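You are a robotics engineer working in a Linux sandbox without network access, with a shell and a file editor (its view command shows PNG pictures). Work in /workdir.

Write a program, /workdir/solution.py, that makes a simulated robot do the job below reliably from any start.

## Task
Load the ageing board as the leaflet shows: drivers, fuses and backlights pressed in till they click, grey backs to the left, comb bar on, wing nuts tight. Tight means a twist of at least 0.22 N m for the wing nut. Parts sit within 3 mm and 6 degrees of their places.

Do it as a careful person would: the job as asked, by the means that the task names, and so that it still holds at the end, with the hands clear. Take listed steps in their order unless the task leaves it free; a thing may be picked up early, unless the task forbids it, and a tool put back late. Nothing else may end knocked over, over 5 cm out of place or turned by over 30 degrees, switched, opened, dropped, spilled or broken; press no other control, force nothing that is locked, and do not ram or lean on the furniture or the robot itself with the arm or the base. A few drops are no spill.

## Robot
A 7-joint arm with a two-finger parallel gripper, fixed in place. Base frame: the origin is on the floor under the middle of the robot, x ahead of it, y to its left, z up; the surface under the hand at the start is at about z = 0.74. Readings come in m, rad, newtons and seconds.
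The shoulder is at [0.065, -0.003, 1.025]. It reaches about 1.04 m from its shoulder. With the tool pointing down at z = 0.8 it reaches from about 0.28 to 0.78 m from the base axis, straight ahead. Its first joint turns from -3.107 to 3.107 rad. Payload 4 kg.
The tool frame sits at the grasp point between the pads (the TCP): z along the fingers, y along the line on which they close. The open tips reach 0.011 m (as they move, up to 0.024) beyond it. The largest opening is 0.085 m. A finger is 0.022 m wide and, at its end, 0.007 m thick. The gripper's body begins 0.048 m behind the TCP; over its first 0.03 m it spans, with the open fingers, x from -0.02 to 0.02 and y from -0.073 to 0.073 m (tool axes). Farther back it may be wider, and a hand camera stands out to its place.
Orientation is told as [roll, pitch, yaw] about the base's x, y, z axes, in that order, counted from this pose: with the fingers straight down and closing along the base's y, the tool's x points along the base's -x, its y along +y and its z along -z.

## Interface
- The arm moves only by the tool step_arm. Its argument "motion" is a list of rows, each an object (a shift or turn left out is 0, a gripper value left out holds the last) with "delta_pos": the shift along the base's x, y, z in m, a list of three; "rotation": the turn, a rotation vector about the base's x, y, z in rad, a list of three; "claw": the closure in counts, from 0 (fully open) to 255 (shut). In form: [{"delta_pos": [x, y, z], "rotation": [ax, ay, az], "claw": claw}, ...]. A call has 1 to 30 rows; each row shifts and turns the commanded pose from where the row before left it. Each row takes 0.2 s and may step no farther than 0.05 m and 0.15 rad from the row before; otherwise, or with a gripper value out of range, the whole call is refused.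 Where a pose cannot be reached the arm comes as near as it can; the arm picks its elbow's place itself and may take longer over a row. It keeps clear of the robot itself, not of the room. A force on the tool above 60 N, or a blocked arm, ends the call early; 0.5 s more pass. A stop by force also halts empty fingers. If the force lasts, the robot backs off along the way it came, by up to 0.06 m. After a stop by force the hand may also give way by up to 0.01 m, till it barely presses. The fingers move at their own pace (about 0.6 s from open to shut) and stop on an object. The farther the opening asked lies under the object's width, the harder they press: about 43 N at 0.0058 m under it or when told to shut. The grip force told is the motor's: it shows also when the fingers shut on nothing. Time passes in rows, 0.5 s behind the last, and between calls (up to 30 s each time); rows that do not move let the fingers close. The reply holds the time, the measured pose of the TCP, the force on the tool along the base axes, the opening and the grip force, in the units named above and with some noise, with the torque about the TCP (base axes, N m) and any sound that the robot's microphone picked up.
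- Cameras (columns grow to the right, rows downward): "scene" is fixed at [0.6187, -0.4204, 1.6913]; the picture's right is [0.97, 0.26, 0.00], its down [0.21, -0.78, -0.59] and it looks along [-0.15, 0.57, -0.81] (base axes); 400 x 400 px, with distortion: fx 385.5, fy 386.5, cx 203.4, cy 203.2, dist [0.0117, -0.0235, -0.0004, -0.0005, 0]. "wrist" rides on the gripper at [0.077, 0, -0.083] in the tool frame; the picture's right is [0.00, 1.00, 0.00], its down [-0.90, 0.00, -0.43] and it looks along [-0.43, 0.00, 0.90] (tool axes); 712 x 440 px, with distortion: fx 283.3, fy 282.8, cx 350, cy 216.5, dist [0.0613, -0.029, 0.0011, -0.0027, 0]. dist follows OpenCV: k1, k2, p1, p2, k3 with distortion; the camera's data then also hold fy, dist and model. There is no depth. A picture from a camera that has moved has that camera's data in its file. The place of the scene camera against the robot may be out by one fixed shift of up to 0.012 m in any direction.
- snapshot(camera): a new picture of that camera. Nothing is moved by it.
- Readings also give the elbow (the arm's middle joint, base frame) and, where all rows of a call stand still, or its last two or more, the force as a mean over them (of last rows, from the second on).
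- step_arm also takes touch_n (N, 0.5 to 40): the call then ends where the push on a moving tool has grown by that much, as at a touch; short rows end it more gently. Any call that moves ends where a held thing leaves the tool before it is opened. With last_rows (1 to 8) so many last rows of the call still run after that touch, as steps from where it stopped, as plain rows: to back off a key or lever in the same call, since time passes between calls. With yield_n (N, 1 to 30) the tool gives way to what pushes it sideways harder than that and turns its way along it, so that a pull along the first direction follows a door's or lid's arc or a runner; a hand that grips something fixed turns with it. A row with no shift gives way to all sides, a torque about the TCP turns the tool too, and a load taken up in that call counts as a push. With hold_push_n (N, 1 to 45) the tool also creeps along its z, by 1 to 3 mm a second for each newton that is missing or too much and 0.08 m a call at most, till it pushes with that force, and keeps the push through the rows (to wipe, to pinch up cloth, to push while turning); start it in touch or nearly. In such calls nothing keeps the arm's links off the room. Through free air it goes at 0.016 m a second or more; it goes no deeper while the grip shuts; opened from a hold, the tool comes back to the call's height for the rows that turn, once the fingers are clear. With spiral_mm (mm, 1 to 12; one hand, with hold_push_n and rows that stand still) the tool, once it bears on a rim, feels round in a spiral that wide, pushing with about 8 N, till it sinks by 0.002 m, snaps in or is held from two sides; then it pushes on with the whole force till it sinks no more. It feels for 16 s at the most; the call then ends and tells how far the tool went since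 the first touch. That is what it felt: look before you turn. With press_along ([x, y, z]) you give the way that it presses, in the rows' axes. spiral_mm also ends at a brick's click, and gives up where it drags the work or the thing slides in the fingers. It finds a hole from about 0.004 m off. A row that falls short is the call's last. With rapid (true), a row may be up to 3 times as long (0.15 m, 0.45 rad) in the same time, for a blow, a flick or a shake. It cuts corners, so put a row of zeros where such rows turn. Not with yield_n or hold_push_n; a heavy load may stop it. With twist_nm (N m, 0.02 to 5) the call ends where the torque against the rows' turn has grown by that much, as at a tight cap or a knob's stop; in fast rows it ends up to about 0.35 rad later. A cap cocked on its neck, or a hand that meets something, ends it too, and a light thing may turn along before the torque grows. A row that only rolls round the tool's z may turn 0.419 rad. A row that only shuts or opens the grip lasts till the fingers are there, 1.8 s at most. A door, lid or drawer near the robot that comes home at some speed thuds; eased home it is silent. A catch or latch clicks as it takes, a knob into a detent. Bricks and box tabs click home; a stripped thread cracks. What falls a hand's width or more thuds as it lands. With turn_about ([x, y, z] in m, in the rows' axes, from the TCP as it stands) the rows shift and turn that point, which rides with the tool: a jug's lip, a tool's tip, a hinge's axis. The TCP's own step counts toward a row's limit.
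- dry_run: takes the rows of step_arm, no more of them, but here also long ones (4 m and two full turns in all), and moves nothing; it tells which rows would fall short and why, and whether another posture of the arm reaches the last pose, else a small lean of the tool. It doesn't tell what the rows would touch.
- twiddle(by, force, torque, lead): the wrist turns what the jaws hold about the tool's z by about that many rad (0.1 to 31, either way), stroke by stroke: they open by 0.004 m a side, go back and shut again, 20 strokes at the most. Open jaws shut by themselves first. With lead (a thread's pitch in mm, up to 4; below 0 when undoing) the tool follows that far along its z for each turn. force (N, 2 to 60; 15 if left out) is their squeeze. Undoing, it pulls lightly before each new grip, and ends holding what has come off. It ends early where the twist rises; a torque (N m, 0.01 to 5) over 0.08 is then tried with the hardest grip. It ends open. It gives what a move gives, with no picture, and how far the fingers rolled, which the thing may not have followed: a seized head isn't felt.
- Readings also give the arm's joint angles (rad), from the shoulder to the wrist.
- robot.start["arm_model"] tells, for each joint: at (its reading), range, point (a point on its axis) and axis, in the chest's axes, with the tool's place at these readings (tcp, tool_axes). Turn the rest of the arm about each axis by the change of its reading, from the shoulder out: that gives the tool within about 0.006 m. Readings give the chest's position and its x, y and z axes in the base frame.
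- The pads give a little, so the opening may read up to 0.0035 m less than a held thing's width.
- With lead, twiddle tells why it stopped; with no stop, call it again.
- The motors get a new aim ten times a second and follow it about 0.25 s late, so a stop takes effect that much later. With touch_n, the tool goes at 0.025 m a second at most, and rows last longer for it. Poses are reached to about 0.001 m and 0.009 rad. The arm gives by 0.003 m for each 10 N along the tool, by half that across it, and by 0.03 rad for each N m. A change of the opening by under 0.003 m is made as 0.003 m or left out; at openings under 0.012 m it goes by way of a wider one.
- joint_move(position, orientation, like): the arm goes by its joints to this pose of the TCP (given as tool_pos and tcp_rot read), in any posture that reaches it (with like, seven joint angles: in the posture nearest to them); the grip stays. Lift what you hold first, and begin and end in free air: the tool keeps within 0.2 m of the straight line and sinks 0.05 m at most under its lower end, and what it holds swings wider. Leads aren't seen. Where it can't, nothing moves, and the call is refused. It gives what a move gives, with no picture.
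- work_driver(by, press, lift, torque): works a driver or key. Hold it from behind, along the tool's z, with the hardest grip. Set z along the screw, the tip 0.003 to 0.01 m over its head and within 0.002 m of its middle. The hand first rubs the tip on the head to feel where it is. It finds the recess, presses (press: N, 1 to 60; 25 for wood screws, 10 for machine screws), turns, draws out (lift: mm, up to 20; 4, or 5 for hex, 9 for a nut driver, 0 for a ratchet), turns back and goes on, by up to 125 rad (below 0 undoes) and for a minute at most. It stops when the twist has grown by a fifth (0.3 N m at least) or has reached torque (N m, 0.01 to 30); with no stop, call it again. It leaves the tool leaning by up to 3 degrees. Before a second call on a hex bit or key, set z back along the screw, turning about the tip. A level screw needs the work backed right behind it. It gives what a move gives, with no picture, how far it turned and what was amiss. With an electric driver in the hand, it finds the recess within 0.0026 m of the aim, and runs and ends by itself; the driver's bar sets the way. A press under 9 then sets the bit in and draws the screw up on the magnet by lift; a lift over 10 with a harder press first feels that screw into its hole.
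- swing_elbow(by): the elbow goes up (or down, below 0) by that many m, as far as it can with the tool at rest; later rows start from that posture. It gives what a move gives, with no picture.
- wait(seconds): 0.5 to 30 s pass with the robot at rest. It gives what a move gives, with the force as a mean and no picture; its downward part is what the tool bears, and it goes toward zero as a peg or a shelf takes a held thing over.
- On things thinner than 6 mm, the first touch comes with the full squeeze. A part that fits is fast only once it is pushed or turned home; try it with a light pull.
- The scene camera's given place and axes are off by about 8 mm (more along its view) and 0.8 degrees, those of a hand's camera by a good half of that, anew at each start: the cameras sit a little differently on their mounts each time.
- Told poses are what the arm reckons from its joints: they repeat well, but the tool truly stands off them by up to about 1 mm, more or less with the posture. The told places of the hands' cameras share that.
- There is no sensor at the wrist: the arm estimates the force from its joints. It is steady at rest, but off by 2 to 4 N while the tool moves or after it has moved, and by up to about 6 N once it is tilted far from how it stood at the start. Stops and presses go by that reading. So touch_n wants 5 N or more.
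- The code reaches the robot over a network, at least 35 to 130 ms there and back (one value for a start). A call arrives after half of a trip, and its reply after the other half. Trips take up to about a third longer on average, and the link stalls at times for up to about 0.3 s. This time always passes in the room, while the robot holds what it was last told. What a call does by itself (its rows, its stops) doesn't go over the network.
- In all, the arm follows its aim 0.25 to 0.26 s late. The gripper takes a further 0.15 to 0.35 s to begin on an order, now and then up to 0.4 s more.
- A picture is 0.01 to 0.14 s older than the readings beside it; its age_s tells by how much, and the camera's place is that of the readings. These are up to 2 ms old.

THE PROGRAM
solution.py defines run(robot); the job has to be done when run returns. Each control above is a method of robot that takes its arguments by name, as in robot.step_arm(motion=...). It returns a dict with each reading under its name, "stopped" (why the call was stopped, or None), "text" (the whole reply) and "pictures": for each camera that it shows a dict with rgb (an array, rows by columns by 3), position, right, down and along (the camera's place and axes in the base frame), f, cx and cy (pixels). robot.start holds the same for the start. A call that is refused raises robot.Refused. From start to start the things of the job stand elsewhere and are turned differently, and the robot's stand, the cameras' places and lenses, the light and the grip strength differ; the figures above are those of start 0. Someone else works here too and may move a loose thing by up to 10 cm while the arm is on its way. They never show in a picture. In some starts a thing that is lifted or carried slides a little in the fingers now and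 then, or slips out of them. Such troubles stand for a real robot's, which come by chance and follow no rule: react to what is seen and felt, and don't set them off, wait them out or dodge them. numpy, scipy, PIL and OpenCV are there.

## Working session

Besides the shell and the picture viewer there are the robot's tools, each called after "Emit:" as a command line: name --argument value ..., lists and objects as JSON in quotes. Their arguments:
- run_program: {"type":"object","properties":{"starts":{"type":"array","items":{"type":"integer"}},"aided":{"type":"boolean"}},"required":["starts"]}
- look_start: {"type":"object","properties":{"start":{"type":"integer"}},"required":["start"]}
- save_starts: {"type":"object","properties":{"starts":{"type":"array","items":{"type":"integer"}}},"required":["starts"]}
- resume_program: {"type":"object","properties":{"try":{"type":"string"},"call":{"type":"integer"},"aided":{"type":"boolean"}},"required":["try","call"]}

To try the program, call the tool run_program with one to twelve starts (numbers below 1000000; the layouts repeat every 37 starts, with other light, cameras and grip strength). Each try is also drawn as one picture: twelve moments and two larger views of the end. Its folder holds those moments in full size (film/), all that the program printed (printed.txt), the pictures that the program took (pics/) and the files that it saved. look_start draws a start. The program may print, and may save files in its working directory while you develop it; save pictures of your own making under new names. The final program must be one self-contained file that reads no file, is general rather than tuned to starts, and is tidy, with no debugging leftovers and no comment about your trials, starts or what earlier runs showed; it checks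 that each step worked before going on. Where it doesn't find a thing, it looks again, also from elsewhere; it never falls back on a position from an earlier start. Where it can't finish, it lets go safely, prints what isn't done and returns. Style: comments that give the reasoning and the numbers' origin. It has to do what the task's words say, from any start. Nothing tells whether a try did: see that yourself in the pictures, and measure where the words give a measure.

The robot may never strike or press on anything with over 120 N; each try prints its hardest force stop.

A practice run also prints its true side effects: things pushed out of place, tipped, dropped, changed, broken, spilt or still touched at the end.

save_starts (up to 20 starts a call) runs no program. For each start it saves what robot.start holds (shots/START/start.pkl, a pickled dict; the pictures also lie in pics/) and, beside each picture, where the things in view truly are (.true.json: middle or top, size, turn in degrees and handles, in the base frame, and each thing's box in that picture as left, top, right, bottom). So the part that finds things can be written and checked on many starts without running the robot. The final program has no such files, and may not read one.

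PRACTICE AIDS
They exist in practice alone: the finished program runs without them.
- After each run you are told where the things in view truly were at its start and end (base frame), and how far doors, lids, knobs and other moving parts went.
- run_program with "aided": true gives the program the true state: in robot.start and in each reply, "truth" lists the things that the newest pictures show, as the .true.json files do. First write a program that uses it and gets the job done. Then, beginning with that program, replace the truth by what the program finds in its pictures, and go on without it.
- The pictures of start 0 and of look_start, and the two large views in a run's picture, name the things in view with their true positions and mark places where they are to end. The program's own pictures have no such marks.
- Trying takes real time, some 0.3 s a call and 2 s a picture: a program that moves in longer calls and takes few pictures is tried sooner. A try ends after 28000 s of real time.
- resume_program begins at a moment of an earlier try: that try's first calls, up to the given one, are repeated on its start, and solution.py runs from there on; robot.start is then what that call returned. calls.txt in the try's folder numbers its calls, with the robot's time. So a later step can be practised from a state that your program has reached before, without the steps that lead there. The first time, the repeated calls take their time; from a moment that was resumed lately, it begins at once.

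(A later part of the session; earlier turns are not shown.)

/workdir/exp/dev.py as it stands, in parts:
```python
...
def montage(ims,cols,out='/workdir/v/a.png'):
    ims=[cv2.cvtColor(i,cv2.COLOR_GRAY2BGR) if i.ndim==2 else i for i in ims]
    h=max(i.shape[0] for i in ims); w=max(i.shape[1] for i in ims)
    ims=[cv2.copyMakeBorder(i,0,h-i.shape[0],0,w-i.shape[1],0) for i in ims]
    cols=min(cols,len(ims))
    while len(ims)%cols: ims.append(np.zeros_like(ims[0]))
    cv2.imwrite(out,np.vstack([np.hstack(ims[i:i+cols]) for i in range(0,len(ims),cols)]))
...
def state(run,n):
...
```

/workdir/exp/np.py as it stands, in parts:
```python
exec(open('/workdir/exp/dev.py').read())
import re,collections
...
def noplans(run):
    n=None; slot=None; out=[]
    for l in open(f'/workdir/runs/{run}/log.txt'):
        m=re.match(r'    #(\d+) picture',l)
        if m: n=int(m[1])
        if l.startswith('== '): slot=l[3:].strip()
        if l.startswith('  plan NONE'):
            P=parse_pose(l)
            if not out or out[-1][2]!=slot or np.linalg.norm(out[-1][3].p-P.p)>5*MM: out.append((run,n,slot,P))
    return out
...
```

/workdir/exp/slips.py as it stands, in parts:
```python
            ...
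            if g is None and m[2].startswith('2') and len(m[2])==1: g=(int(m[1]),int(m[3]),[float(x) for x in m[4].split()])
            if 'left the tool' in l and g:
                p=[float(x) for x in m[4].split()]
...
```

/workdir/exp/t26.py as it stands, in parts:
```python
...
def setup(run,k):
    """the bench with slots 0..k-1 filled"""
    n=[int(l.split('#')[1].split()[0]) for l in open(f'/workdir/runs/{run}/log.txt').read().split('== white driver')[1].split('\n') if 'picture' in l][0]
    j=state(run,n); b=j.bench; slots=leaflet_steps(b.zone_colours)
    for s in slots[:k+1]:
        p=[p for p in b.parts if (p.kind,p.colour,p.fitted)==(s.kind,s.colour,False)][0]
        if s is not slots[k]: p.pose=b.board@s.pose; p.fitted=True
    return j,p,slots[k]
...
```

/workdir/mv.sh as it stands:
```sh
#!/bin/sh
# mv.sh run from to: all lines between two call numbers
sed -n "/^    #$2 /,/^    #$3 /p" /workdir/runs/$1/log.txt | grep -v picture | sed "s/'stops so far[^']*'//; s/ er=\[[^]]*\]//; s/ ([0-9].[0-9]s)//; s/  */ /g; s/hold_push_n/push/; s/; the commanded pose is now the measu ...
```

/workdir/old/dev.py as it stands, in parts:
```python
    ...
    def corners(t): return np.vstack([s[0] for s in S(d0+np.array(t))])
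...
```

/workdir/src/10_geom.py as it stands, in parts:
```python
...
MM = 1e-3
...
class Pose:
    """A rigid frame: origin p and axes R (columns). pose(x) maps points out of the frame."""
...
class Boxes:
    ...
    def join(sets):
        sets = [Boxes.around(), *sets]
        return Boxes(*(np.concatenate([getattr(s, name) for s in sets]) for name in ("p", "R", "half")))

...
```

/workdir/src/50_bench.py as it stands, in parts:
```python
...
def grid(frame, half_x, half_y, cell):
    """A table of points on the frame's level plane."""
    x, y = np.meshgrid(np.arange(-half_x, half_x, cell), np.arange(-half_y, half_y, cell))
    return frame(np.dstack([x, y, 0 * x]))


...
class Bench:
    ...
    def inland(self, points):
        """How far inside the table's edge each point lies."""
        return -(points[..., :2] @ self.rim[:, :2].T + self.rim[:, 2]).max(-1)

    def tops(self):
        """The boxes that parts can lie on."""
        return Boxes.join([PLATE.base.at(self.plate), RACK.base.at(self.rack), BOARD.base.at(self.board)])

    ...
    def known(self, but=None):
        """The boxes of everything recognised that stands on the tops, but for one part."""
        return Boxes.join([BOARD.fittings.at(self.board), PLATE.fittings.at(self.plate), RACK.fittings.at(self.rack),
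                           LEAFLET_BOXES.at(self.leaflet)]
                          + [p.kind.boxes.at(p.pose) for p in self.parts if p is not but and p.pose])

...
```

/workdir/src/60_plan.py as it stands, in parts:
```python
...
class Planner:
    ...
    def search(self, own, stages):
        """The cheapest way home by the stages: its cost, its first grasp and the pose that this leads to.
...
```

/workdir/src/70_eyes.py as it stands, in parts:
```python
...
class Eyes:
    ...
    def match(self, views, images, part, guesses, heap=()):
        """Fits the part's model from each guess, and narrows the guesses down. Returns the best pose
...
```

```bash
cd /workdir && ./mv.sh 025_start7 352 366 150; cat > exp/t30.py <<'EOF'
exec(open('/workdir/exp/dev.py').read())
import re
ims=[]
for run in ('025_start7','025_start6','025_start3','023_start5','023_start8','023_start22'):
    L=open(f'/workdir/runs/{run}/log.txt').read()
    n=[int(l.split('#')[1].split()[0]) for l in L.split('== white driver')[1].split('\n') if 'picture' in l][0]
    j=state(run,n); b=j.bench; s=260; im=np.full((int(1.2*s),int(1.9*s),3),255,'u1')
    def px(q): q=np.atleast_2d(q); return np.rint(np.column_stack([(0.95-q[:,1])*s,(1.05-q[:,0])*s])).astype(np.int32)
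    g=grid(Pose(),1.1,1,0.004).reshape(-1,3); g=g[b.inland(g)>0]; q=px(g); ok=(q>=0).all(1)&(q[:,0]<im.shape[1])&(q[:,1]<im.shape[0]); im[q[ok,1],q[ok,0]]=(220,240,220)
    B=b.tops()+b.known()
    for c in B.corners(): cv2.polylines(im,[cv2.convexHull(px(c))],True,(0,0,0),1)
    for r in (0.3,0.5,0.7): cv2.circle(im,tuple(map(int,px(np.zeros(3))[0])),int(r*s),(200,200,200))
    sec=L.split('== white driver')[1].split('== fuse')[0]; last=None
    for m in re.finditer(r'#\d+ .* p=\[(.*?)\].* w=(\S+)(.*)',sec):
        p=np.array(m[1].split(),float)*MM
        if any(abs(float(m[2])-w)<2.5 for w in (11.8,22.5,28.5)) and last is not None: cv2.line(im,tuple(map(int,px(last)[0])),tuple(map(int,px(p)[0])),(255,0,0))
        if 'left the tool' in m[3]: cv2.circle(im,tuple(map(int,px(p)[0])),4,(0,0,255),-1)
        last=p
    cv2.putText(im,run,(5,15),0,0.5,(0,0,255)); ims.append(im)
montage(ims,3)
EOF
python exp/t30.py
```

```text
 match #348 orange driver g=1 n=0 score 0.95 [175.1 555.4 746.4] [-105.9 0. 90. ] TRUTH orange dr d=[-0.8 0.6 0.6] tilt 90/90 yaw -106.0
 plan driver w=24/34 d=9.0 yaw -92 lean 60 roll -0 -> HOME yaw 31 lean -30 at [575. 135. 763.] tilt 0
 #353 15 t=655 p=[151.1 732.4 823.1] e=[-0.6 0.4 0.6] F=[-2.17 0.03 -2.39] w=33.6 
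 #354 15 t=660 p=[141.3 564.6 797.4] e=[ 0.2 -0.4 0.5] F=[-2.89 1.55 -1.27] w=33.6 
 refit #355 driver share 1.00 moved [-0.2 0.2 0. ] rot [-0. -0. 0.] TRUTH orange dr d=[-0.5 0.4 0.6] tilt 90/90 yaw -106.0
 #356 4 t=662 p=[140.9 565.2 786.9] e=[ 0.1 -0. 0. ] F=[-2.51 2.85 0.6 ] w=33.6 
 #357 7{'touch_n': 12} t=664 p=[140.8 564.7 761.6] e=[-0. -0.5 -0.3] F=[-2. 1.6 -0.4] w=33.6 
 #358 2 t=665 p=[140.6 564.7 761.6] e=[-0.2 -0.5 -0.3] F=[-1.32 1.81 -0.83] w=23.9 
 #359 6 t=667 p=[141.5 564.9 796.9] e=[ 0.7 -0.3 0. ] F=[-1.98 1.34 -1.59] w=23.9 
 #360 15 t=671 p=[318.2 577.9 918.9] e=[ 0.5 -0. 0.6] F=[-1.35 0.23 -2.63] w=23.9 
 #361 15 t=674 p=[ 339.2 339.4 1039.7] e=[-0.3 0.1 0. ] F=[-0.37 -0.42 -2.63] w=23.9 
 #362 swing q=[ 0.66 0.35 -0.32 1.48 0.11 1.34 -0.2 ]
 #363 11 t=678 p=[448.7 278. 949.9] e=[-17.3 12.8 11.6] F=[-0.6 -1.2 -2.5] w=0.0 ['heard: thud', 'stopped in row 8: the held thing left the tool']
 !! Mover.go: Trouble('a move was stopped: stopped in row 8: the held thing left the tool')
 !! Job.line_up: Trouble('a move was stopped: stopped in row 8: the held thing left the tool')
 !! Job.insert: Trouble('a move was stopped: stopped in row 8: the held thing left the tool')
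 #364 2 t=679 p=[448.7 278. 949.9] e=[0. 0. 0.] F=[-0.46 -1.49 -1.77] w=0.0 ['heard: thud']
 #365 2 t=681 p=[448.7 278.1 950. ] e=[0. 0.1 0.1] F=[-0.46 -1.49 -1.76] w=34.0 
 #366 6 t=682 p=[448.7 277.9 984.9] e=[ 0.1 -0.2 0. ] F=[ 0.1 -1.11 -1.62] w=34.0 
```

View /workdir/v/a.png

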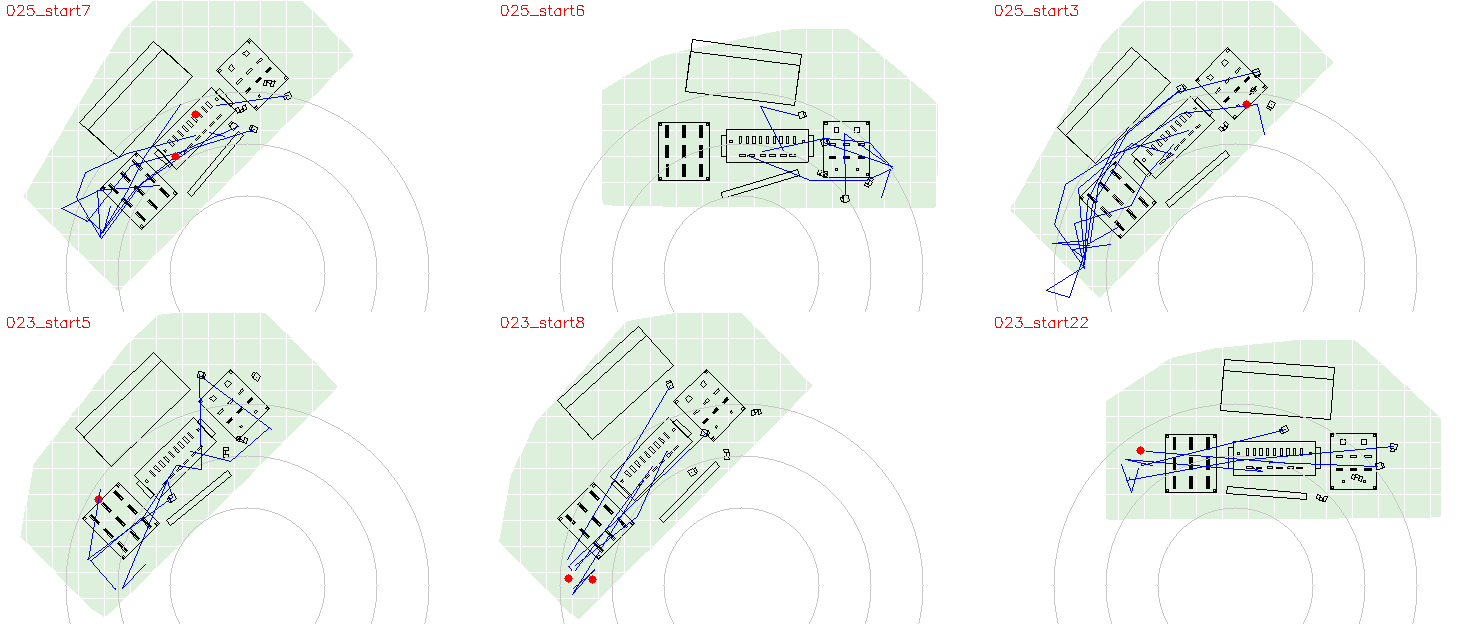

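```bash
cd /workdir && ./mv.sh 025_start0 410 470 190 | grep -v "^ #[0-9]* [0-9]* t" | head -50; echo; echo ======; ./mv.sh 025_start3 1891 1960 190 | grep -v "^ #[0-9]* [0-9]* t"| head -50
```

```text
 recovered likely [462. 326.8 761.3] [44.9 0. -0.1]
 examine for white backlight at [462. 327. 804.]
 match #414 white backlight g=1 n=0 score 0.29 [461.7 327.2 759.7] [46.4 2.5 0.9] TRUTH white plu d=[-16.5 -17.1 1.8] tilt 34/3 yaw -46.0
 match #414 white backlight g=12 n=67 score 0.14 [470.9 387.2 762.8] [-15.1 -0. 90. ] TRUTH white plu d=[-12.9 -35.1 41.2] tilt 34/90 yaw -46.0
 match #414 white backlight g=132 n=0 score 0.94 [463. 328.5 768.3] [-135.8 33.7 -0.6] TRUTH white plu d=[ 0.6 -0.7 0.3] tilt 34/34 yaw -46.0
 plan backlight w=3/14 d=11.0 yaw 10 lean 10 roll -0 -> stage yaw -7 lean -24 at [275. 354. 744.] tilt 0
 refit #421 backlight share 0.90 moved [ 0.2 0.3 -0. ] rot [ 0. 0.1 -0.1] TRUTH white plu d=[ 0.4 -1. 0.3] tilt 34/34 yaw -46.0
 #423 7{'touch_n': 12} t=740 p=[430.8 296.1 847.6] e=[ 0.1 0.1 -0.1] F=[1.8 1.7 4. ] w=13.5 
 #in
 in_hand #429 foot d(tool)=[ 0.3 -0.1 -0.5] rot [-0. 0.4 0. ] share 0.98/0.98 TRUTH white plu d=[ 0.9 -0.2 0.5] tilt 0/0 yaw -45.0
 #431 10{'touch_n': 7} t=754 p=[279.6 358.3 835.3] e=[-0.2 -0.1 4. ] F=[0.5 0. 1.3] w=2.7 ['touch']
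 sink True d=[-0.2 -0.1 0. ]
 examine for white backlight at [275. 354. 787.]
 match #435 white backlight g=1 n=0 score 0.58 [273.7 355.1 746.2] [-135. -0.5 0.2] TRUTH white plu d=[ 1.2 -0.5 -2.7] tilt 3/1 yaw -45.0
 match #435 white backlight g=132 n=0 score 0.98 [275.4 353.7 743.8] [-135.1 -0.2 2.8] TRUTH white plu d=[ 1. -0.3 -0.2] tilt 3/3 yaw -45.0
 plan backlight w=38/48 d=9.3 yaw 82 lean -15 roll 0 -> HOME yaw -80 lean -12 at [462. 327. 763.] tilt 0
 refit #442 backlight share 0.96 moved [ 0. -0.3 -0. ] rot [ 0. -0. 0.] TRUTH white plu d=[ 1. 0. -0.2] tilt 3/3 yaw -45.0
 #444 7{'touch_n': 12} t=777 p=[272.8 356.1 836.7] e=[-0.2 0.2 0. ] F=[1.3 1.3 1.5] w=48.0 
 #in
 in_hand #452 foot d(tool)=[-0.8 -0.3 -0.3] rot [-0. -0.5 0. ] share 0.88/0.88 TRUTH white plu d=[-0.3 -0.6 -0.6] tilt 0/0 yaw 135.0
 board_near #452 d=[0.3 0.4 0.2]
 line_up tool home [461.3 328.5 856.4]
 #454 5{'touch_n': 8} t=796 p=[461.6 328.7 864.7] e=[0.2 0.2 8.3] F=[ 4.4 -1. 2.2] w=38.0 ['touch']
 #455 5{'push': 12, 'spiral_mm': 3} t=806 p=[464.4 324. 854.6] e=[ 3. -4.5 -10.1] F=[ 2.6 -0.2 9.4] w=38.0 ['the tool went since the first touch: [0.0027, -0.0047, -0.0101]', 'stopped in row
 #456 5{'push': 20} t=808 p=[464.7 324.3 854.6] e=[0.3 0.3 4.3] F=[-0.79 -2.29 16.96] w=38.0 
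 seat white backlight 1 False d=[ 3.4 -4.2 -1.8]
 #in
 in_hand #463 foot d(tool)=[ 0.8 0.8 -0.6] rot [-0.4 0.7 0.1] share 0.86/0.86 TRUTH white plu d=[ 0. -0.7 -0.6] tilt 1/0 yaw 135.0
 board_near #463 d=[-0.1 0.3 0.1]
 line_up tool home [461.2 328.3 855.9]
 #465 5{'touch_n': 8} t=820 p=[461.6 328.1 864.3] e=[ 0.4 -0.2 8.4] F=[2.5 0.7 1.9] w=38.0 ['touch']
 #466 5{'push': 12, 'spiral_mm': 3} t=830 p=[462.9 323.9 856.3] e=[ 1.7 -4.4 -8. ] F=[ 1.8 -0.47 9.42] w=38.0 ['the tool went since the first touch: [0.0012, -0.0042, -0.0081]', 'stopped in 
 #467 5{'push': 20} t=832 p=[463.2 323.8 856.3] e=[ 0.3 -0.1 4.3] F=[-1.08 -2.44 17.58] w=38.0 
 seat white backlight 1 False d=[ 2. -4.5 0.4]

======
 refit #1895 backlight share 0.99 moved [ 0.7 -0.7 -0.2] rot [1.5 1.5 0.1] TRUTH orange pl d=[ 1. 0.3 -0.1] tilt 2/2 yaw -45.0
 #1897 7{'touch_n': 12} t=3298 p=[336.9 503.5 834.9] e=[-0. -0.2 -0.4] F=[ 0.3 -0.8 -0.5] w=48.1 
 DROP carry at [358. 491. 908.]
 !! Mover.go: Trouble('a move was stopped: harness: the held thing left the tool')
 !! Job.line_up: Trouble('a move was stopped: harness: the held thing left the tool')
 !! Job.insert: Trouble('a move was stopped: harness: the held thing left the tool')
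 recovered likely [358.4 490.8 743.8] [44.9 0.2 2.1]
 examine for orange backlight at [360. 490. 786.]
 match #1907 orange backlight g=1 n=0 score -0.40 [369.6 490.5 741.8] [53.4 -6.1 -4. ] TRUTH orange pl d=[ 1.4 73.3 -39.9] tilt 93/7 yaw 45.0
 match #1907 orange backlight g=12 n=65 score -0.07 [333.4 565.8 740.8] [52.5 0. 90. ] TRUTH orange pl d=[-1.1 22.1 3.2] tilt 93/90 yaw 45.0
 match #1907 orange backlight g=132 n=0 score 0.80 [360.7 519.7 745.2] [173.5 -2.3 92.9] TRUTH orange pl d=[0.6 0.1 0.9] tilt 93/93 yaw 45.0
 plan backlight w=38/44 d=3.5 yaw 26 lean 5 roll -0 -> stage yaw 9 lean 5 at [155. 518. 750.] tilt 93
 refit #1917 backlight share 0.95 moved [ 0.2 -0.3 -0. ] rot [ 0.1 -0. -0.1] TRUTH orange pl d=[0.4 0.5 0.9] tilt 93/93 yaw 45.0
 #1919 8{'touch_n': 7} t=3339 p=[366. 565.1 762.9] e=[-0. 0. 2.5] F=[-1.5 -1.5 4.2] w=43.2 
 #in
 in_hand #1924 foot d(tool)=[ 0.3 0. -0.4] rot [ 0.2 -0.2 -0.1] share 0.79/0.84 TRUTH orange pl d=[0.7 0.7 0.8] tilt 93/93 yaw 22.0
 #1926 10{'touch_n': 7} t=3350 p=[160.9 564. 764.4] e=[-0.5 0.1 0.4] F=[ 0. -0.4 1.5] w=38.1 
 sink True d=[-0.5 0.2 -3.6]
 examine for orange backlight at [160. 560. 748.]
 match #1930 orange backlight g=1 n=0 score 0.77 [154.9 517.9 740.8] [173.8 0. 90. ] TRUTH orange pl d=[0.6 0.9 0.2] tilt 90/90 yaw -70.0
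 match #1930 white backlight g=12 n=19 score -0.18 [152.2 491.7 740.8] [174. 0. 90.] TRUTH orange pl d=[ 3.4 27. 0.2] tilt 90/90 yaw -70.0
 match #1930 orange backlight g=12 n=305 score -0.02 [116.6 517.1 740.8] [173.9 -0. 90. ] TRUTH white plu d=[-24.1 -0.4 0.2] tilt 90/90 yaw -48.0
 match #1930 orange backlight g=132 n=0 score 0.83 [108.5 517.9 740.8] [ 16.1 -0. -90. ] TRUTH white plu d=[0.4 0.3 0.2] tilt 90/90 yaw -48.0
 plan backlight w=38/48 d=2.4 yaw 25 lean 0 roll 0 -> stage yaw 87 lean 0 at [122. 574. 741.] tilt 90
 refit #1936 backlight share 0.84 moved [ 0.3 -0.3 -0.1] rot [0.2 0.1 0. ] TRUTH white plu d=[0. 0.6 0.3] tilt 90/90 yaw -48.0
 #1938 8{'touch_n': 7} t=3374 p=[ 87.5 590.5 761.1] e=[-0.1 0. 2.3] F=[-0.5 -1.3 5.2] w=48.3 
 #1942 swing q=[ 1.46 0.91 -0.26 1.28 0.25 0.98 1.24]
 #in
 in_hand #1943 foot d(tool)=[-0.1 -0.3 -0.3] rot [-0.1 -0.3 0.1] share 0.89/0.89 TRUTH white plu d=[-1. 0.9 0.9] tilt 90/90 yaw -154.0
 #1945 10{'touch_n': 7} t=3387 p=[ 46.2 585.3 762.5] e=[0.3 0.3 4. ] F=[ 0.4 -0.3 1.2] w=38.1 ['touch']
 sink True d=[ 0.3 0.4 -0. ]
 examine for orange backlight at [ 80. 580. 741.]
 match #1950 orange backlight g=1 n=0 score 0.89 [121.5 574.6 740.8] [ 82.4 -0. -90. ] TRUTH white plu d=[-0.3 0.8 0.2] tilt 90/90 yaw 18.0
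 plan backlight w=38/48 d=1.6 yaw -95 lean 45 roll 0 -> stage yaw 65 lean -45 at [183. 445. 744.] tilt 0
 #1956 swing q=[ 1.85 0.89 0.32 1.42 0.22 0.64 -1.18]
 refit #1958 backlight share 1.00 moved [-0. 0.5 -0.2] rot [-0. 0. -0.] TRUTH white plu d=[-0.3 0.3 0.4] tilt 90/90 yaw 18.0
 #1960 8{'touch_n': 7} t=3415 p=[ 29.3 587.7 762.5] e=[-0.5 0.4 2.2] F=[-2.6 -1.2 5.2] w=48.1 
```

```bash
cd /workdir && ./mv.sh 025_start6 470 600 170 | grep -E "plan|match|DROP|!!" | head -24; echo ======; ./mv.sh 025_start3 1090 1220 170 | grep -E "plan|match|DROP|!!" | head -20
```

```text
 match #472 white backlight g=1 n=0 score -0.18 [461.8 73.3 739.9] [ 2.2 4.3 -0.8] TRUTH orange pl d=[ 5. 80. 3.7] tilt 2/4 yaw -90.0
 match #472 white backlight g=132 n=0 score 0.95 [411.3 109.1 758.9] [101.5 -90. -88.6] TRUTH white plu d=[0.2 0.4 0.1] tilt 90/90 yaw -77.0
 plan backlight w=3/14 d=10.9 yaw -2 lean -15 roll -0 -> stage yaw 25 lean -15 at [393. 481. 763.] tilt 90
 match #494 white backlight g=1 n=0 score 0.98 [391.9 481.5 758.9] [165.8 -90. -92.7] TRUTH white plu d=[-0.6 0.2 0.1] tilt 90/90 yaw -17.0
 plan backlight w=3/14 d=10.9 yaw 25 lean -5 roll -0 -> stage yaw 25 lean -5 at [392. 481. 763.] tilt 90
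 match #513 white backlight g=1 n=0 score 0.97 [392.5 481.1 759. ] [ 44. -90. 29.4] TRUTH white plu d=[-0.4 -0.4 0. ] tilt 90/90 yaw -17.0
 plan backlight w=3/14 d=11.0 yaw 26 lean 0 roll -0 -> stage yaw 26 lean 0 at [392. 481. 763.] tilt 90
 match #531 white backlight g=1 n=0 score 0.96 [392.5 481. 758.9] [104.2 -90. -30.8] TRUTH white plu d=[-0.3 -0.2 0.1] tilt 90/90 yaw -17.0
 plan backlight w=3/14 d=10.9 yaw 26 lean -15 roll -0 -> stage yaw 26 lean -15 at [392. 481. 763.] tilt 90
 !! Job.pick: Trouble('a move was stopped: stopped in row 6: the held thing left the tool')
 match #546 white backlight g=1 n=0 score 0.97 [390. 472.6 758.9] [ 55.6 -90. 18.1] TRUTH white plu d=[-0. -0.8 0.1] tilt 90/90 yaw -16.0
 plan backlight w=3/14 d=10.9 yaw 26 lean -5 roll -0 -> stage yaw 26 lean -5 at [392. 481. 763.] tilt 90
 match #564 white backlight g=1 n=0 score 0.97 [392. 481.3 758.9] [172.7 -90. -99. ] TRUTH white plu d=[-0.1 -0.5 0.1] tilt 90/90 yaw -16.0
 plan backlight w=3/14 d=11.0 yaw 26 lean 5 roll -0 -> stage yaw 26 lean 5 at [392. 481. 763.] tilt 90
 match #582 white backlight g=1 n=0 score 0.98 [391.3 481.4 758.9] [ 50.3 -90. 23.7] TRUTH white plu d=[-0.6 -0.5 0.1] tilt 90/90 yaw -16.0
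 plan backlight w=3/14 d=11.0 yaw 26 lean 5 roll -0 -> stage yaw 26 lean 5 at [392. 481. 763.] tilt 90
======
 match #1093 white backlight g=1 n=0 score 0.33 [287.9 451.6 747.2] [44.9 -0.5 -3.9] TRUTH white plu d=[-5.6 -3.4 -2.6] tilt 90/4 yaw -45.0
 match #1093 white backlight g=132 n=0 score 0.97 [249.1 419. 786.5] [115.2 89.9 70.4] TRUTH white plu d=[0.7 1.1 0.4] tilt 90/90 yaw -45.0
 plan backlight w=3/14 d=11.0 yaw -13 lean -0 roll 0 -> stage yaw 25 lean -0 at [131. 519. 762.] tilt 90
 match #1117 white backlight g=1 n=0 score 0.98 [130.3 519.8 758.3] [ 25.8 90. -79.1] TRUTH white plu d=[0.6 0.2 0.7] tilt 90/90 yaw 15.0
 plan backlight w=3/14 d=11.0 yaw 25 lean -10 roll 0 -> stage yaw 26 lean -10 at [131. 519. 762.] tilt 90
 !! Job.pick: Trouble('a move was stopped: stopped in row 5: the held thing left the tool')
 match #1136 white backlight g=1 n=0 score 0.99 [129.5 523.2 758.3] [ -61.8 90. -166.9] TRUTH white plu d=[0.6 0.8 0.7] tilt 90/90 yaw 15.0
 plan backlight w=3/14 d=11.0 yaw 25 lean -5 roll 0 -> stage yaw 26 lean -5 at [131. 519. 762.] tilt 90
 match #1158 white backlight g=1 n=0 score 0.98 [130.2 519.6 758.3] [ 7.3 90. -97.6] TRUTH white plu d=[-0.3 0.3 0.7] tilt 90/90 yaw 15.0
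 plan backlight w=3/14 d=11.0 yaw 25 lean -5 roll 0 -> stage yaw 26 lean -5 at [131. 519. 762.] tilt 90
 match #1180 white backlight g=1 n=0 score 0.99 [130.9 519.5 758.3] [ 67.2 90. -37.7] TRUTH white plu d=[-0. 0.5 0.7] tilt 90/90 yaw 15.0
 plan backlight w=3/14 d=10.9 yaw 25 lean -15 roll 0 -> stage yaw 25 lean -15 at [131. 519. 762.] tilt 90
 match #1202 white backlight g=1 n=0 score 0.98 [130.3 519. 758.3] [ 1.6 90. -103.1] TRUTH white plu d=[0.4 0.9 0.7] tilt 90/90 yaw 15.0
 plan backlight w=3/14 d=10.9 yaw 25 lean -5 roll 0 -> stage yaw 25 lean -5 at [131. 519. 762.] tilt 90
```

```bash
cd /workdir && ./mv.sh 025_start3 365 420 170 | grep -v "^ #[0-9]* [0-9]* t" | cut -c1-170| head -34; echo =====;  ./mv.sh 025_start3 700 760 170 | grep -v "^ #[0-9]* [0-9]* t" | head -44
```

```text
 match #364 purple fuse g=1 n=0 score 0.04 [708.3 -4.4 741.8] [-44.9 4.4 20.5] TRUTH purple fu d=[-251.3 262.4 23.8] tilt 0/21 yaw -45.0
 match #364 purple fuse g=174 n=0 score 0.79 [656.3 -50.1 746.2] [110.4 -0. 90. ] TRUTH purple fu d=[-210.7 301.6 28.8] tilt 0/90 yaw -45.0
 plan fuse w=19/29 d=3.8 yaw 25 lean -10 roll 0 -> stage yaw -90 lean -10 at [ 642. -130. 742.] tilt 90
 refit #370 fuse share 0.69 moved [-0.1 -0.3 -0.1] rot [ 0. -0. 0.] TRUTH purple fu d=[-210.6 302. 28.9] tilt 0/90 yaw -45.0
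 #372 8{'touch_n': 7} t=659 p=[662.6 -48.1 768.8] e=[-0.1 -0.1 1.8] F=[-0.9 0.3 4.9] w=28.9 
 #in
 in_hand #379 foot d(tool)=[-0.6 0.3 2.5] rot [-0. 0.6 0. ] share 0.57/0.64 TRUTH purple fu d=[-185.2 394.4 -4.6] tilt 0/89 yaw -45.0
 #381 10{'touch_n': 7} t=675 p=[ 640.6 -139.5 765.4] e=[ 0.3 -0.4 2.1] F=[-2.1 0.6 5. ] w=18.4 
 sink True d=[ 0.2 -0.3 -1.9]
 examine for purple fuse at [ 640. -140. 742.]
 match #387 purple fuse g=1 n=0 score 0.75 [ 641.9 -132.2 741.8] [-12.3 0. 90. ] TRUTH purple fu d=[-184.8 397. 33.2] tilt 0/90 yaw -45.0
 match #387 purple fuse g=54 n=14 score 0.80 [ 642. -132.2 741.8] [-12.5 0. 90. ] TRUTH purple fu d=[-184.8 397. 33.2] tilt 0/90 yaw -45.0
 plan fuse w=19/29 d=3.2 yaw 92 lean 60 roll 0 -> HOME yaw 23 lean -30 at [509. 200. 764.] tilt 0
 #393 swing q=[-0.69 0.95 -0.21 1.45 -0.81 0.65 1.84]
 refit #395 fuse share 0.80 moved [ 0.5 0.4 -0.1] rot [-0. 0. 0.] TRUTH purple fu d=[-185.3 396.6 33.3] tilt 0/90 yaw -45.0
 #397 7{'touch_n': 7} t=703 p=[ 635. -165.3 761.3] e=[-0.1 -0.2 2.6] F=[-3.1 -1. 4.3] w=28.4 
 #in
 in_hand #405 foot d(tool)=[-1.9 -0.2 2.8] rot [ 0.1 -0. -0. ] share 0.80/0.95 TRUTH purple fu d=[-52.4 57.2 -20.1] tilt 0/0 yaw -45.0
 board_near #405 d=[-0.1 -0.4 0.5]
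 line_up tool home [525.6 215.7 800.4]
 #407 4{'touch_n': 8} t=722 p=[525.4 216. 805.5] e=[-0.1 0.3 5.1] F=[0.5 0.4 1.6] w=19.2 ['touch']
 #408 5{'push': 20} t=724 p=[526. 216.8 804.9] e=[ 0.5 1.1 -0.6] F=[-1.05 0.43 16.37] w=19.2 
 #409 5{'push': 30} t=726 p=[530.6 221.4 796.2] e=[ 5.1 5.7 -1.2] F=[ 3.24 4.73 21.57] w=19.2 
 seat fuse of the green zone False d=[ 5. 5.7 -4.2]
 #in
 in_hand #415 foot d(tool)=[-7.8 0.3 -7.4] rot [ -0. -14.3 -0.1] share 0.15/0.78 TRUTH purple fu d=[-54.4 55.4 -31.8] tilt 0/14 yaw -45.0
 board_near #415 d=[ 0.1 -0.4 0.5]
 line_up tool home [522.7 213.1 795.7]
 #417 4{'touch_n': 8} t=736 p=[523.3 213.5 800.7] e=[0.5 0.4 5. ] F=[0.8 0.6 0.9] w=18.9 ['touch']
 #418 5{'push': 20} t=738 p=[525.3 215.6 797.3] e=[ 2.5 2.5 -3.4] F=[-1.23 0.64 14.31] w=18.9 
 #419 5{'push': 30} t=739 p=[527.5 218. 788.5] e=[ 4.7 4.9 -2.2] F=[ 1.39 3.56 22.07] w=18.9 
 seat fuse of the green zone False d=[ 4.8 4.9 -7.2]
=====
 refit #701 fuse share 0.87 moved [ 0.6 -0.1 -0.1] rot [ 0. -0. -0.1] TRUTH purple fu d=[-303.9 287.1 28.9] tilt 0/90 yaw -45.0
 #703 8{'touch_n': 7} t=1235 p=[759.4 -31.4 768.4] e=[0.3 0.4 2. ] F=[-0.2 0.3 4. ] w=28.4 
 #709 swing q=[-0.13 0.9 0.13 1.23 -0.02 1.01 -1.57]
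 #in
 in_hand #711 foot d(tool)=[-1.2 0. 2.8] rot [ 0. 0.3 -0.1] share 0.55/0.65 TRUTH purple fu d=[-185.2 393.8 -3.8] tilt 0/90 yaw -45.0
 #713 9{'touch_n': 7} t=1253 p=[ 639.8 -141.7 764.6] e=[0.3 0.6 1.2] F=[-0.5 -0.2 3.3] w=19.2 
 sink True d=[ 0.3 0.5 -2.8]
 examine for purple fuse at [ 640. -140. 742.]
 match #718 purple fuse g=1 n=0 score 0.73 [ 641.5 -130.8 741.8] [-11.3 0. 90. ] TRUTH purple fu d=[-184.6 395.6 33.2] tilt 0/90 yaw -45.0
 match #718 purple fuse g=54 n=14 score 0.74 [ 641.5 -130.8 741.8] [-11.3 0. 90. ] TRUTH purple fu d=[-184.6 395.6 33.2] tilt 0/90 yaw -45.0
 match #718 purple fuse g=174 n=0 score 0.74 [ 641.5 -130.8 741.8] [168.5 -0. -90. ] TRUTH purple fu d=[-184.5 395.6 33.2] tilt 0/90 yaw -45.0
 plan fuse w=19/29 d=3.1 yaw 92 lean 50 roll 0 -> stage yaw -130 lean -40 at [746. -45. 747.] tilt 0
 #724 swing q=[-0.72 0.92 -0.31 1.47 -0.53 0.61 1.6 ]
 #726 swing q=[-0.7 1.23 -0.17 0.94 -0.62 1.43 2.22]
 refit #727 fuse share 0.54 moved [ 0.5 0.4 -0.1] rot [ 0. -0. 0.] TRUTH purple fu d=[-185.1 395.3 33.3] tilt 0/90 yaw -45.0
 #729 8{'touch_n': 7} t=1285 p=[ 637.3 -156.4 763.4] e=[ 0.3 -0.4 2.4] F=[-1. -2.3 2.9] w=29.2 
 #734 swing q=[-0.26 0.93 0.39 1.25 -0.45 1.2 -0.42]
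 #in
 in_hand #736 foot d(tool)=[-2.8 0.1 5.1] rot [-0. 0.7 -0. ] share 0.59/0.89 TRUTH purple fu d=[-295.5 295.7 -19.7] tilt 0/1 yaw -45.0
 #738 10{'touch_n': 7} t=1304 p=[726.6 -65. 775. ] e=[-0.1 -0.3 3.7] F=[-3.5 -1.9 6.6] w=19.2 
 sink True d=[-0.1 -0.2 -0.3]
 examine for purple fuse at [746. -45. 757.]
 match #745 purple fuse g=1 n=0 score 0.73 [741.8 -49.2 745.6] [-45.3 1.2 -9.4] TRUTH purple fu d=[-288.1 303.2 19.5] tilt 0/10 yaw -45.0
 match #745 purple fuse g=174 n=0 score 0.90 [747. -44. 746.1] [135.2 -1.1 -11.5] TRUTH purple fu d=[-290.7 300.5 19.1] tilt 0/12 yaw -45.0
 plan fuse w=5/15 d=8.6 yaw -41 lean -10 roll -12 -> HOME yaw -59 lean -9 at [565. 145. 764.] tilt 0
 refit #751 fuse share 0.93 moved [ 0. -0.1 -0. ] rot [-0. 0. -0.2] TRUTH purple fu d=[-290.7 300.6 19.1] tilt 0/12 yaw -45.0
 #753 7{'touch_n': 12} t=1331 p=[742. -49. 781.1] e=[-0.1 0.4 -0.2] F=[ 0.8 -0.8 1.3] w=14.3 
 #in
 in_hand #759 foot d(tool)=[-0.5 0.4 -0.2] rot [0.1 0.2 0. ] share 0.81/0.81 TRUTH purple fu d=[-109.2 109.7 -22.1] tilt 0/0 yaw -45.0
 board_near #759 d=[-0.3 0.2 0.2]
```

```bash
cd /workdir && ./mv.sh 025_start3 759 830 200 | grep -v "^ #[0-9]* [0-9]* t" | head -60
```

```text
 #in
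 in_hand #759 foot d(tool)=[-0.5 0.4 -0.2] rot [0.1 0.2 0. ] share 0.81/0.81 TRUTH purple fu d=[-109.2 109.7 -22.1] tilt 0/0 yaw -45.0
 board_near #759 d=[-0.3 0.2 0.2]
 line_up tool home [564.6 145.4 799.7]
 #761 4{'touch_n': 8} t=1343 p=[564.9 144.9 804.8] e=[ 0.3 -0.5 5.1] F=[ 0.6 -0.3 1.3] w=5.1 ['touch']
 #762 5{'push': 20} t=1345 p=[564.9 145. 804.5] e=[ 0.3 -0.4 -0.3] F=[-4.27 -2. 16.78] w=5.1 
 #763 5{'push': 30} t=1346 p=[564.6 146. 803.1] e=[0. 0.6 6.3] F=[-7.22 -2.06 27.49] w=5.1 
 #764 5{'push': 36, 'spiral_mm': 4} t=1363 p=[562.8 144.6 802.1] e=[-1.8 -0.8 11.6] F=[ 0.57 -0.37 8.38] w=5.1 ['the tool went since the first touch: [-0.0019, -0.0015, -0.001]']
 seat fuse of the orange zone True d=[-1.8 -0.8 2.4]
 #772 7{'touch_n': 7} t=1378 p=[565.5 145.3 811.7] e=[ 0.9 0.5 11.7] F=[ 0.5 -0.9 0.8] w=0.0 ['touch']
 touch 3.7
 #773 5{'push': 38} t=1379 p=[570.2 148.4 809.9] e=[ 5.6 3.6 -1.8] F=[-3.13 0.03 24.41] w=0.0 
 push_home False
 !! Job.secure: Trouble('the fuse of the orange zone is not all the way down')
 recovered likely [564.6 144.9 763.8] [135. -0. 0.]
 examine for purple fuse at [565. 145. 774.]
 match #777 purple fuse g=1 n=0 score 0.88 [565. 145.2 766.5] [135.5 -3.8 -2.1] TRUTH purple fu d=[-110.2 110.5 -1.5] tilt 0/4 yaw -45.0
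 plan fuse w=5/15 d=8.6 yaw -59 lean -10 roll -0 -> HOME yaw -60 lean -6 at [565. 145. 764.] tilt 0
 refit #785 fuse share 0.93 moved [-0.5 0.1 0. ] rot [-0. 0. -0.1] TRUTH purple fu d=[-109.7 110.4 -1.5] tilt 0/4 yaw -45.0
 #787 7{'touch_n': 12} t=1399 p=[564.7 144.1 802.3] e=[-0.2 0. -0.1] F=[ 0.8 -1.5 0.7] w=14.3 
 #in
 in_hand #793 foot d(tool)=[-0.1 -0. 0.1] rot [-0. 0. 0.1] share 0.93/0.93 TRUTH purple fu d=[-109.5 110.3 -22.4] tilt 0/0 yaw -45.0
 board_near #793 d=[-0.2 0.1 0.1]
 line_up tool home [563.3 145.8 799.7]
 #795 4{'touch_n': 8} t=1410 p=[563.4 145.5 805.1] e=[-0.1 -0.2 5.4] F=[-0.2 -0.5 1. ] w=5.1 ['touch']
 #796 5{'push': 20} t=1411 p=[564. 145.9 803.7] e=[ 0.5 0.2 -1.4] F=[-4.95 -1.28 16.54] w=5.1 
 #797 5{'push': 30} t=1413 p=[564.2 146.7 803.4] e=[0.7 1. 7.3] F=[-7.5 -1.44 28.34] w=5.1 
 #798 5{'push': 36, 'spiral_mm': 4} t=1429 p=[562.3 145.1 802.2] e=[-1.2 -0.6 11.8] F=[ 0.05 -0.23 8.69] w=5.1 ['the tool went since the first touch: [-0.0016, -0.0015, -0.001]']
 seat fuse of the orange zone True d=[-1. -0.7 2.5]
 #806 7{'touch_n': 7} t=1444 p=[564.9 145.4 811.6] e=[ 0.3 0.5 11.6] F=[ 0.4 -0.5 2. ] w=0.0 ['touch']
 touch 3.6
 #807 5{'push': 38} t=1445 p=[570.1 149.9 810. ] e=[ 5.5 5. -1.6] F=[-3.07 1.24 24.41] w=0.0 
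 push_home False
 !! Job.secure: Trouble('the fuse of the orange zone is not all the way down')
 recovered likely [564.6 144.9 763.8] [135. -0. 0.]
 examine for purple fuse at [565. 145. 774.]
 match #811 purple fuse g=1 n=0 score 0.86 [564. 144.5 767.1] [134.9 -1.1 0.8] TRUTH purple fu d=[-109.2 110.5 -2.1] tilt 0/1 yaw -45.0
 plan fuse w=5/15 d=8.5 yaw -59 lean -10 roll -0 -> HOME yaw -59 lean -9 at [565. 145. 764.] tilt 0
 refit #819 fuse share 1.00 moved [-0. 0.4 0. ] rot [0. 0. 0.] TRUTH purple fu d=[-109.2 110.2 -2.1] tilt 0/1 yaw -45.0
 #821 7{'touch_n': 12} t=1465 p=[564.2 144.6 802.4] e=[-0.2 -0.1 -0.7] F=[-0.6 -1. 1.9] w=15.1 
 #in
 in_hand #827 foot d(tool)=[-0.2 -0.3 0.1] rot [-0. 0.1 -0. ] share 0.85/0.85 TRUTH purple fu d=[-109.2 109.7 -21.5] tilt 0/0 yaw -45.0
 board_near #827 d=[-0.2 0.4 0.1]
 line_up tool home [564.2 145.1 799.5]
 #829 4{'touch_n': 8} t=1476 p=[564.5 144.8 804.9] e=[ 0.2 -0.3 5.4] F=[ 0.9 -0.9 0.2] w=5.1 ['touch']
 #830 5{'push': 20} t=1477 p=[564.8 145.4 804.1] e=[ 0.5 0.3 -0.8] F=[-4.55 -1.99 16.45] w=5.1 
```

```bash
cd /workdir && cat > exp/clicks.py <<'EOF'
import re,glob,sys
for d in sorted(glob.glob('/workdir/runs/0*')):
    if not any(a in d for a in sys.argv[1:]): continue
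    try: L=open(d+'/log.txt').read().split('\n')
    except: continue
    slot=None; ev={}
    for l in L:
        if l.startswith('== '): slot='d' if 'driver' in l else 'f' if 'fuse' in l else 'c' if 'backl' in l else None
        if slot and ('snap' in l or 'click' in l):
            m=re.search(r"hold_push_n': (\d+)",l); w=re.search(r' w=(\S+)',l)
            if w: ev.setdefault(slot,[]).append((m[1] if m else 't')+('s' if 'spiral' in l else '')+('P' if float(w[1])<1 else ''))
    print(d.split('/')[-1],' '.join('%s:%s'%(k,','.join(v)) for k,v in ev.items()))
EOF
python exp/clicks.py 022 023 025; ./mv.sh 025_start3 830 870 200 | grep -v "^ #[0-9]* [0-9]* t" | head -20; grep -h -B3 "push_home" runs/02[235]*/log.txt | grep "hold_push" | cut -c1-150 | head -20
```

```text
022_start0 d:30,30,30 f:38
022_start1 d:20,30,30 f:30,20,30 c:30,20,20,20,20,20,20,20,30
022_start2 
022_start22 d:20,20,30 f:20
022_start5 d:30,30
022_start6 d:20
023_start0 d:30,30,30 f:30,20,30 c:20,20,20,20,20,20,20,20,20
023_start2 d:30,20,20 f:20,30,30 c:20,20,20,20,t,30,20
023_start22 d:20,20,20 f:20,20,30 c:20,20,20,20,20,20,20,20,20
023_start3 d:30,30
023_start5 d:30,20,20 f:20,30,20 c:20,30,20,20,20,20,30,20,20
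023_start6 d:20,20,30 f:20,20,30 c:20,20,20,20,20,20,20,20,30
023_start7 d:30,30,20
023_start8 d:20,20,20 f:30,30,20 c:20,20,30,20,20,20,20,12s,30
025_start0 d:30,30,30 f:30,20,30 c:20,20,20,20,20,20,20,30,20
025_start3 d:30,30,20 f:20,30,38P c:20,20,20,30,20,12s,20,20
025_start6 d:20,20,30 f:20,20,30 c:20,20,20,20,30,20
025_start7 d:30,30 f:30,20 c:20,20,20,20
 #830 5{'push': 20} t=1477 p=[564.8 145.4 804.1] e=[ 0.5 0.3 -0.8] F=[-4.55 -1.99 16.45] w=5.1 
 #831 5{'push': 30} t=1479 p=[564.8 146. 803.5] e=[0.5 0.9 7. ] F=[-7.98 -2.13 27.96] w=5.1 
 #832 5{'push': 36, 'spiral_mm': 4} t=1495 p=[563.1 144.7 802.4] e=[-1.2 -0.4 11.8] F=[-0.1 -0.3 8.43] w=5.1 ['the tool went since the first touch: [-0.0019, -0.0012, -0.001]']
 seat fuse of the orange zone True d=[-1.1 -0.4 2.9]
 #840 7{'touch_n': 7} t=1510 p=[564.7 145.3 811.5] e=[ 0.1 0.4 11.5] F=[0.3 0.4 0.9] w=0.0 ['touch']
 touch 3.5
 #841 5{'push': 38} t=1511 p=[569.8 148.4 810. ] e=[ 5.2 3.5 -1.5] F=[-3.77 0.35 24.61] w=0.0 
 push_home False
 !! Job.secure: Trouble('the fuse of the orange zone is not all the way down')
 recovered likely [564.6 144.9 763.8] [135. -0. 0.]
 examine for purple fuse at [565. 145. 774.]
 match #845 purple fuse g=1 n=0 score 0.87 [563.9 144.7 765.7] [134.8 -4.2 1.3] TRUTH purple fu d=[-109.5 110.6 -0.7] tilt 0/4 yaw -45.0
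 plan fuse w=5/15 d=10.0 yaw -59 lean 0 roll -0 -> HOME yaw -59 lean 4 at [565. 145. 764.] tilt 0
 refit #851 fuse share 0.93 moved [0.1 0.2 0. ] rot [0. 0. 0.1] TRUTH purple fu d=[-109.6 110.4 -0.7] tilt 0/4 yaw -45.0
 #853 7{'touch_n': 12} t=1528 p=[565.1 144.8 798.8] e=[ 0.1 0.3 -1.3] F=[0.3 0.7 1.6] w=14.3 
 #in
 in_hand #857 foot d(tool)=[-0.2 -0.3 -0. ] rot [-0. 0. -0.] share 0.96/0.96 TRUTH purple fu d=[-110.3 110. -21.3] tilt 0/0 yaw -45.0
 board_near #857 d=[-0.2 -0.1 0.1]
 line_up tool home [563.5 145.4 797.1]
 #859 4{'touch_n': 8} t=1536 p=[563.8 145.3 802.8] e=[ 0.3 -0.2 5.7] F=[0.3 0.3 1.2] w=5.1 ['touch']
    #328 5{'hold_push_n': 45} t=614 p=[508.9   1.6 809.9] e=[  0.1   0.4 -29.4] er=[ 0.  0. -0.] F=[-0.49 -0.7   2.4 ] Tz=0.02 w=0.0 
    #189 5{'hold_push_n': 45} t=346 p=[428.4 279.7 795.2] e=[-0.3 -0.7  4.5] er=[0.4 0.  0.2] F=[-9.48 -4.51 42.57] Tz=0.25 w=0.0 
    #1069 5{'hold_push_n': 45} t=1636 p=[454.3 254.9 795.3] e=[ 0.1 -0.1  8.4] er=[ 0.2 -0.2  0.2] F=[-9.87 -3.46 44.  ] Tz=0.11 w=0.0 
    #1240 5{'hold_push_n': 45} t=1914 p=[508.9 200.2 795.1] e=[-0.3  0.3  7.9] er=[ 0.2 -0.4  0.3] F=[-9.58 -1.6  43.6 ] Tz=0.06 w=0.0 ['stops so far:
    #1451 5{'hold_push_n': 45} t=2166 p=[565.2 145.7 795.2] e=[0.5 0.9 9. ] er=[ 0.1 -0.2 -0.2] F=[-10.21   0.74  43.06] Tz=0.04 w=0.0 ['stops so far:
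    #354 5{'hold_push_n': 45} t=658 p=[534.7 184.9 802.9] e=[ 5.2  4.5 10.6] er=[ 0.2 -1.   0.1] F=[ 0.45  0.92 43.26] Tz=0.06 w=0.0 
    #285 5{'hold_push_n': 45} t=521 p=[489.6 219.3 795.4] e=[-0.6 -0.4  8.5] er=[ 0.3 -0.2 -0.2] F=[-11.22  -3.8   43.83] Tz=0.08 w=0.0 
    #507 5{'hold_push_n': 45} t=933 p=[544.9 164.7 795.6] e=[-0.4  0.1  6.9] er=[ 0.3 -0.2 -0.1] F=[-13.47  -2.79  43.63] Tz=-0.21 w=0.0 
    #1139 5{'hold_push_n': 45} t=1951 p=[498.1 291.1 809.1] e=[  0.   -0.1 -31.5] er=[-0.2 -0.1 -0.2] F=[-0.42 -0.99 -2.12] Tz=-0.04 w=0.0 
    #773 5{'hold_push_n': 38} t=1379 p=[570.2 148.4 809.9] e=[ 5.6  3.6 -1.8] er=[ 0.3 -1.1  0.1] F=[-3.13  0.03 24.41] Tz=-0.18 w=0.0 
    #807 5{'hold_push_n': 38} t=1445 p=[570.1 149.9 810. ] e=[ 5.5  5.  -1.6] er=[ 0.5 -1.2  0.1] F=[-3.07  1.24 24.41] Tz=0.07 w=0.0 
    #841 5{'hold_push_n': 38} t=1511 p=[569.8 148.4 810. ] e=[ 5.2  3.5 -1.5] er=[ 0.3 -1.   0.1] F=[-3.77  0.35 24.61] Tz=0.0 w=0.0 
    #871 5{'hold_push_n': 38} t=1572 p=[572.1 152.1 809.6] e=[ 7.5  7.2 -2.5] er=[ 0.6 -1.5  0.1] F=[-1.31  2.51 22.89] Tz=-0.17 w=0.0 
    #910 5{'hold_push_n': 38} t=1650 p=[569.6 147.8 809.9] e=[ 5.   3.  -1.8] er=[ 0.4 -1.2 -0. ] F=[-3.11  0.2  24.69] Tz=-0.04 w=0.0 
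    #942 5{'hold_push_n': 38} t=1715 p=[570.5 148.8 809.9] e=[ 5.9  4.  -2.3] er=[ 0.6 -1.3  0.1] F=[-2.53  1.14 23.82] Tz=0.02 w=0.0 
    #974 5{'hold_push_n': 38} t=1779 p=[570.  149.7 810.2] e=[ 5.4  4.8 -1.5] er=[ 0.7 -1.   0.1] F=[-4.02  1.47 24.3 ] Tz=-0.03 w=0.0 
    #1004 5{'hold_push_n': 38} t=1839 p=[566.3 146.5 807.8] e=[ 1.7  1.6 -4.1] er=[-0.  -0.5 -0.1] F=[-4.54 -1.06 23.91] Tz=0.04 w=0.0 ['heard: snap']
```

```bash
cd /workdir && cat > exp/t31.py <<'EOF'
import re,glob,numpy as np
np.set_printoptions(suppress=True,precision=3,linewidth=150)
R=[]
for d in sorted(glob.glob('/workdir/runs/02[235]*')):
    try: L=open(d+'/log.txt').read().split('\n')
    except: continue
    for l in L:
        m=re.match(r"    #\d+ 5\{'hold_push_n': (\d+)\} t=\d+ p=\[(.*?)\] e=\[(.*?)\] er=\[.*?\] F=\[(.*?)\]",l)
        if m and int(m[1])>=20:
            p,e,F=(np.array(m[k].split(),float) for k in (2,3,4)); u=np.array([*p[:2],0])/np.hypot(*p[:2]); t=np.cross([0,0,1],u)
            if F[2]>10: R.append([np.hypot(*p[:2]),p[2],F[2],F@u,F@t,e@u,e@t])
R=np.array(R); print(len(R))
for lo,hi in ((400,500),(500,550),(550,600),(600,700)):
    S=R[(R[:,0]>lo)&(R[:,0]<hi)&(abs(R[:,5])<2)]
    if len(S)>5:
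        A=np.column_stack([S[:,2],S[:,5]]); x=np.linalg.lstsq(A,S[:,3],rcond=None)[0]; print(lo,hi,len(S),'Fr = %.3f Fz + %.2f e'%tuple(x),'rms',np.std(S[:,3]-A@x).round(2),'Ft/Fz',np.median(S[:,4]/S[:,2]).round(3))
print(R[abs(R[:,5])>2.5])
EOF
python exp/t31.py
```

```text
325
400 500 34 Fr = -0.195 Fz + 1.41 e rms 1.35 Ft/Fz -0.056
500 550 98 Fr = -0.194 Fz + -0.08 e rms 2.12 Ft/Fz -0.053
550 600 127 Fr = -0.220 Fz + 1.35 e rms 2.27 Ft/Fz -0.035
600 700 38 Fr = -0.281 Fz + 0.48 e rms 1.95 Ft/Fz -0.047
[[521.803 869.1    17.16   -1.531  -0.245   3.199  -0.311]
 [526.705 866.8    26.77    2.008  -0.389   8.101   0.165]
 [588.669 799.3    25.07   -2.327   2.562   3.005   2.005]
 [565.545 803.3    23.89    1.612   0.776   6.163   2.525]
 [565.767 802.9    43.26    0.726   0.722   6.385   2.553]
 [598.783 855.4    25.74    0.053   0.521   4.336  -0.226]
 [574.939 796.2    21.57    4.812   3.118   6.902   3.296]
 [567.823 797.3    14.31   -0.895   1.059   3.262   1.364]
 [570.772 788.5    22.07    2.644   2.759   6.215   2.733]
 [576.023 794.1    21.4     5.899   2.259   7.252   2.075]
 [571.393 796.7    13.67    0.511   0.892   3.274   1.89 ]
 [575.715 802.7    25.61    6.444   2.828   7.77    3.045]
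 [589.195 809.9    24.41   -3.022   0.817   6.326   2.073]
 [589.478 810.     24.41   -2.654   1.98    6.591   3.437]
 [588.808 810.     24.61   -3.56    1.289   5.914   2.076]
 [591.974 809.6    22.89   -0.621   2.762   9.098   5.031]
 [588.463 809.9    24.69   -2.96    0.975   5.593   1.648]
 [589.586 809.9    23.82   -2.16    1.742   6.719   2.381]
 [589.33  810.2    24.3    -3.515   2.443   6.442   3.271]
 [640.115 860.3    26.96   -3.009   0.138   3.399  -3.373]
 [637.381 850.8    27.07   -7.993  -4.381   2.828  -6.113]
 [636.447 858.3    27.24   -4.713  -0.257   2.96   -0.575]
 [640.202 854.3    26.69   -4.089  -5.935   4.714  -7.247]]
```

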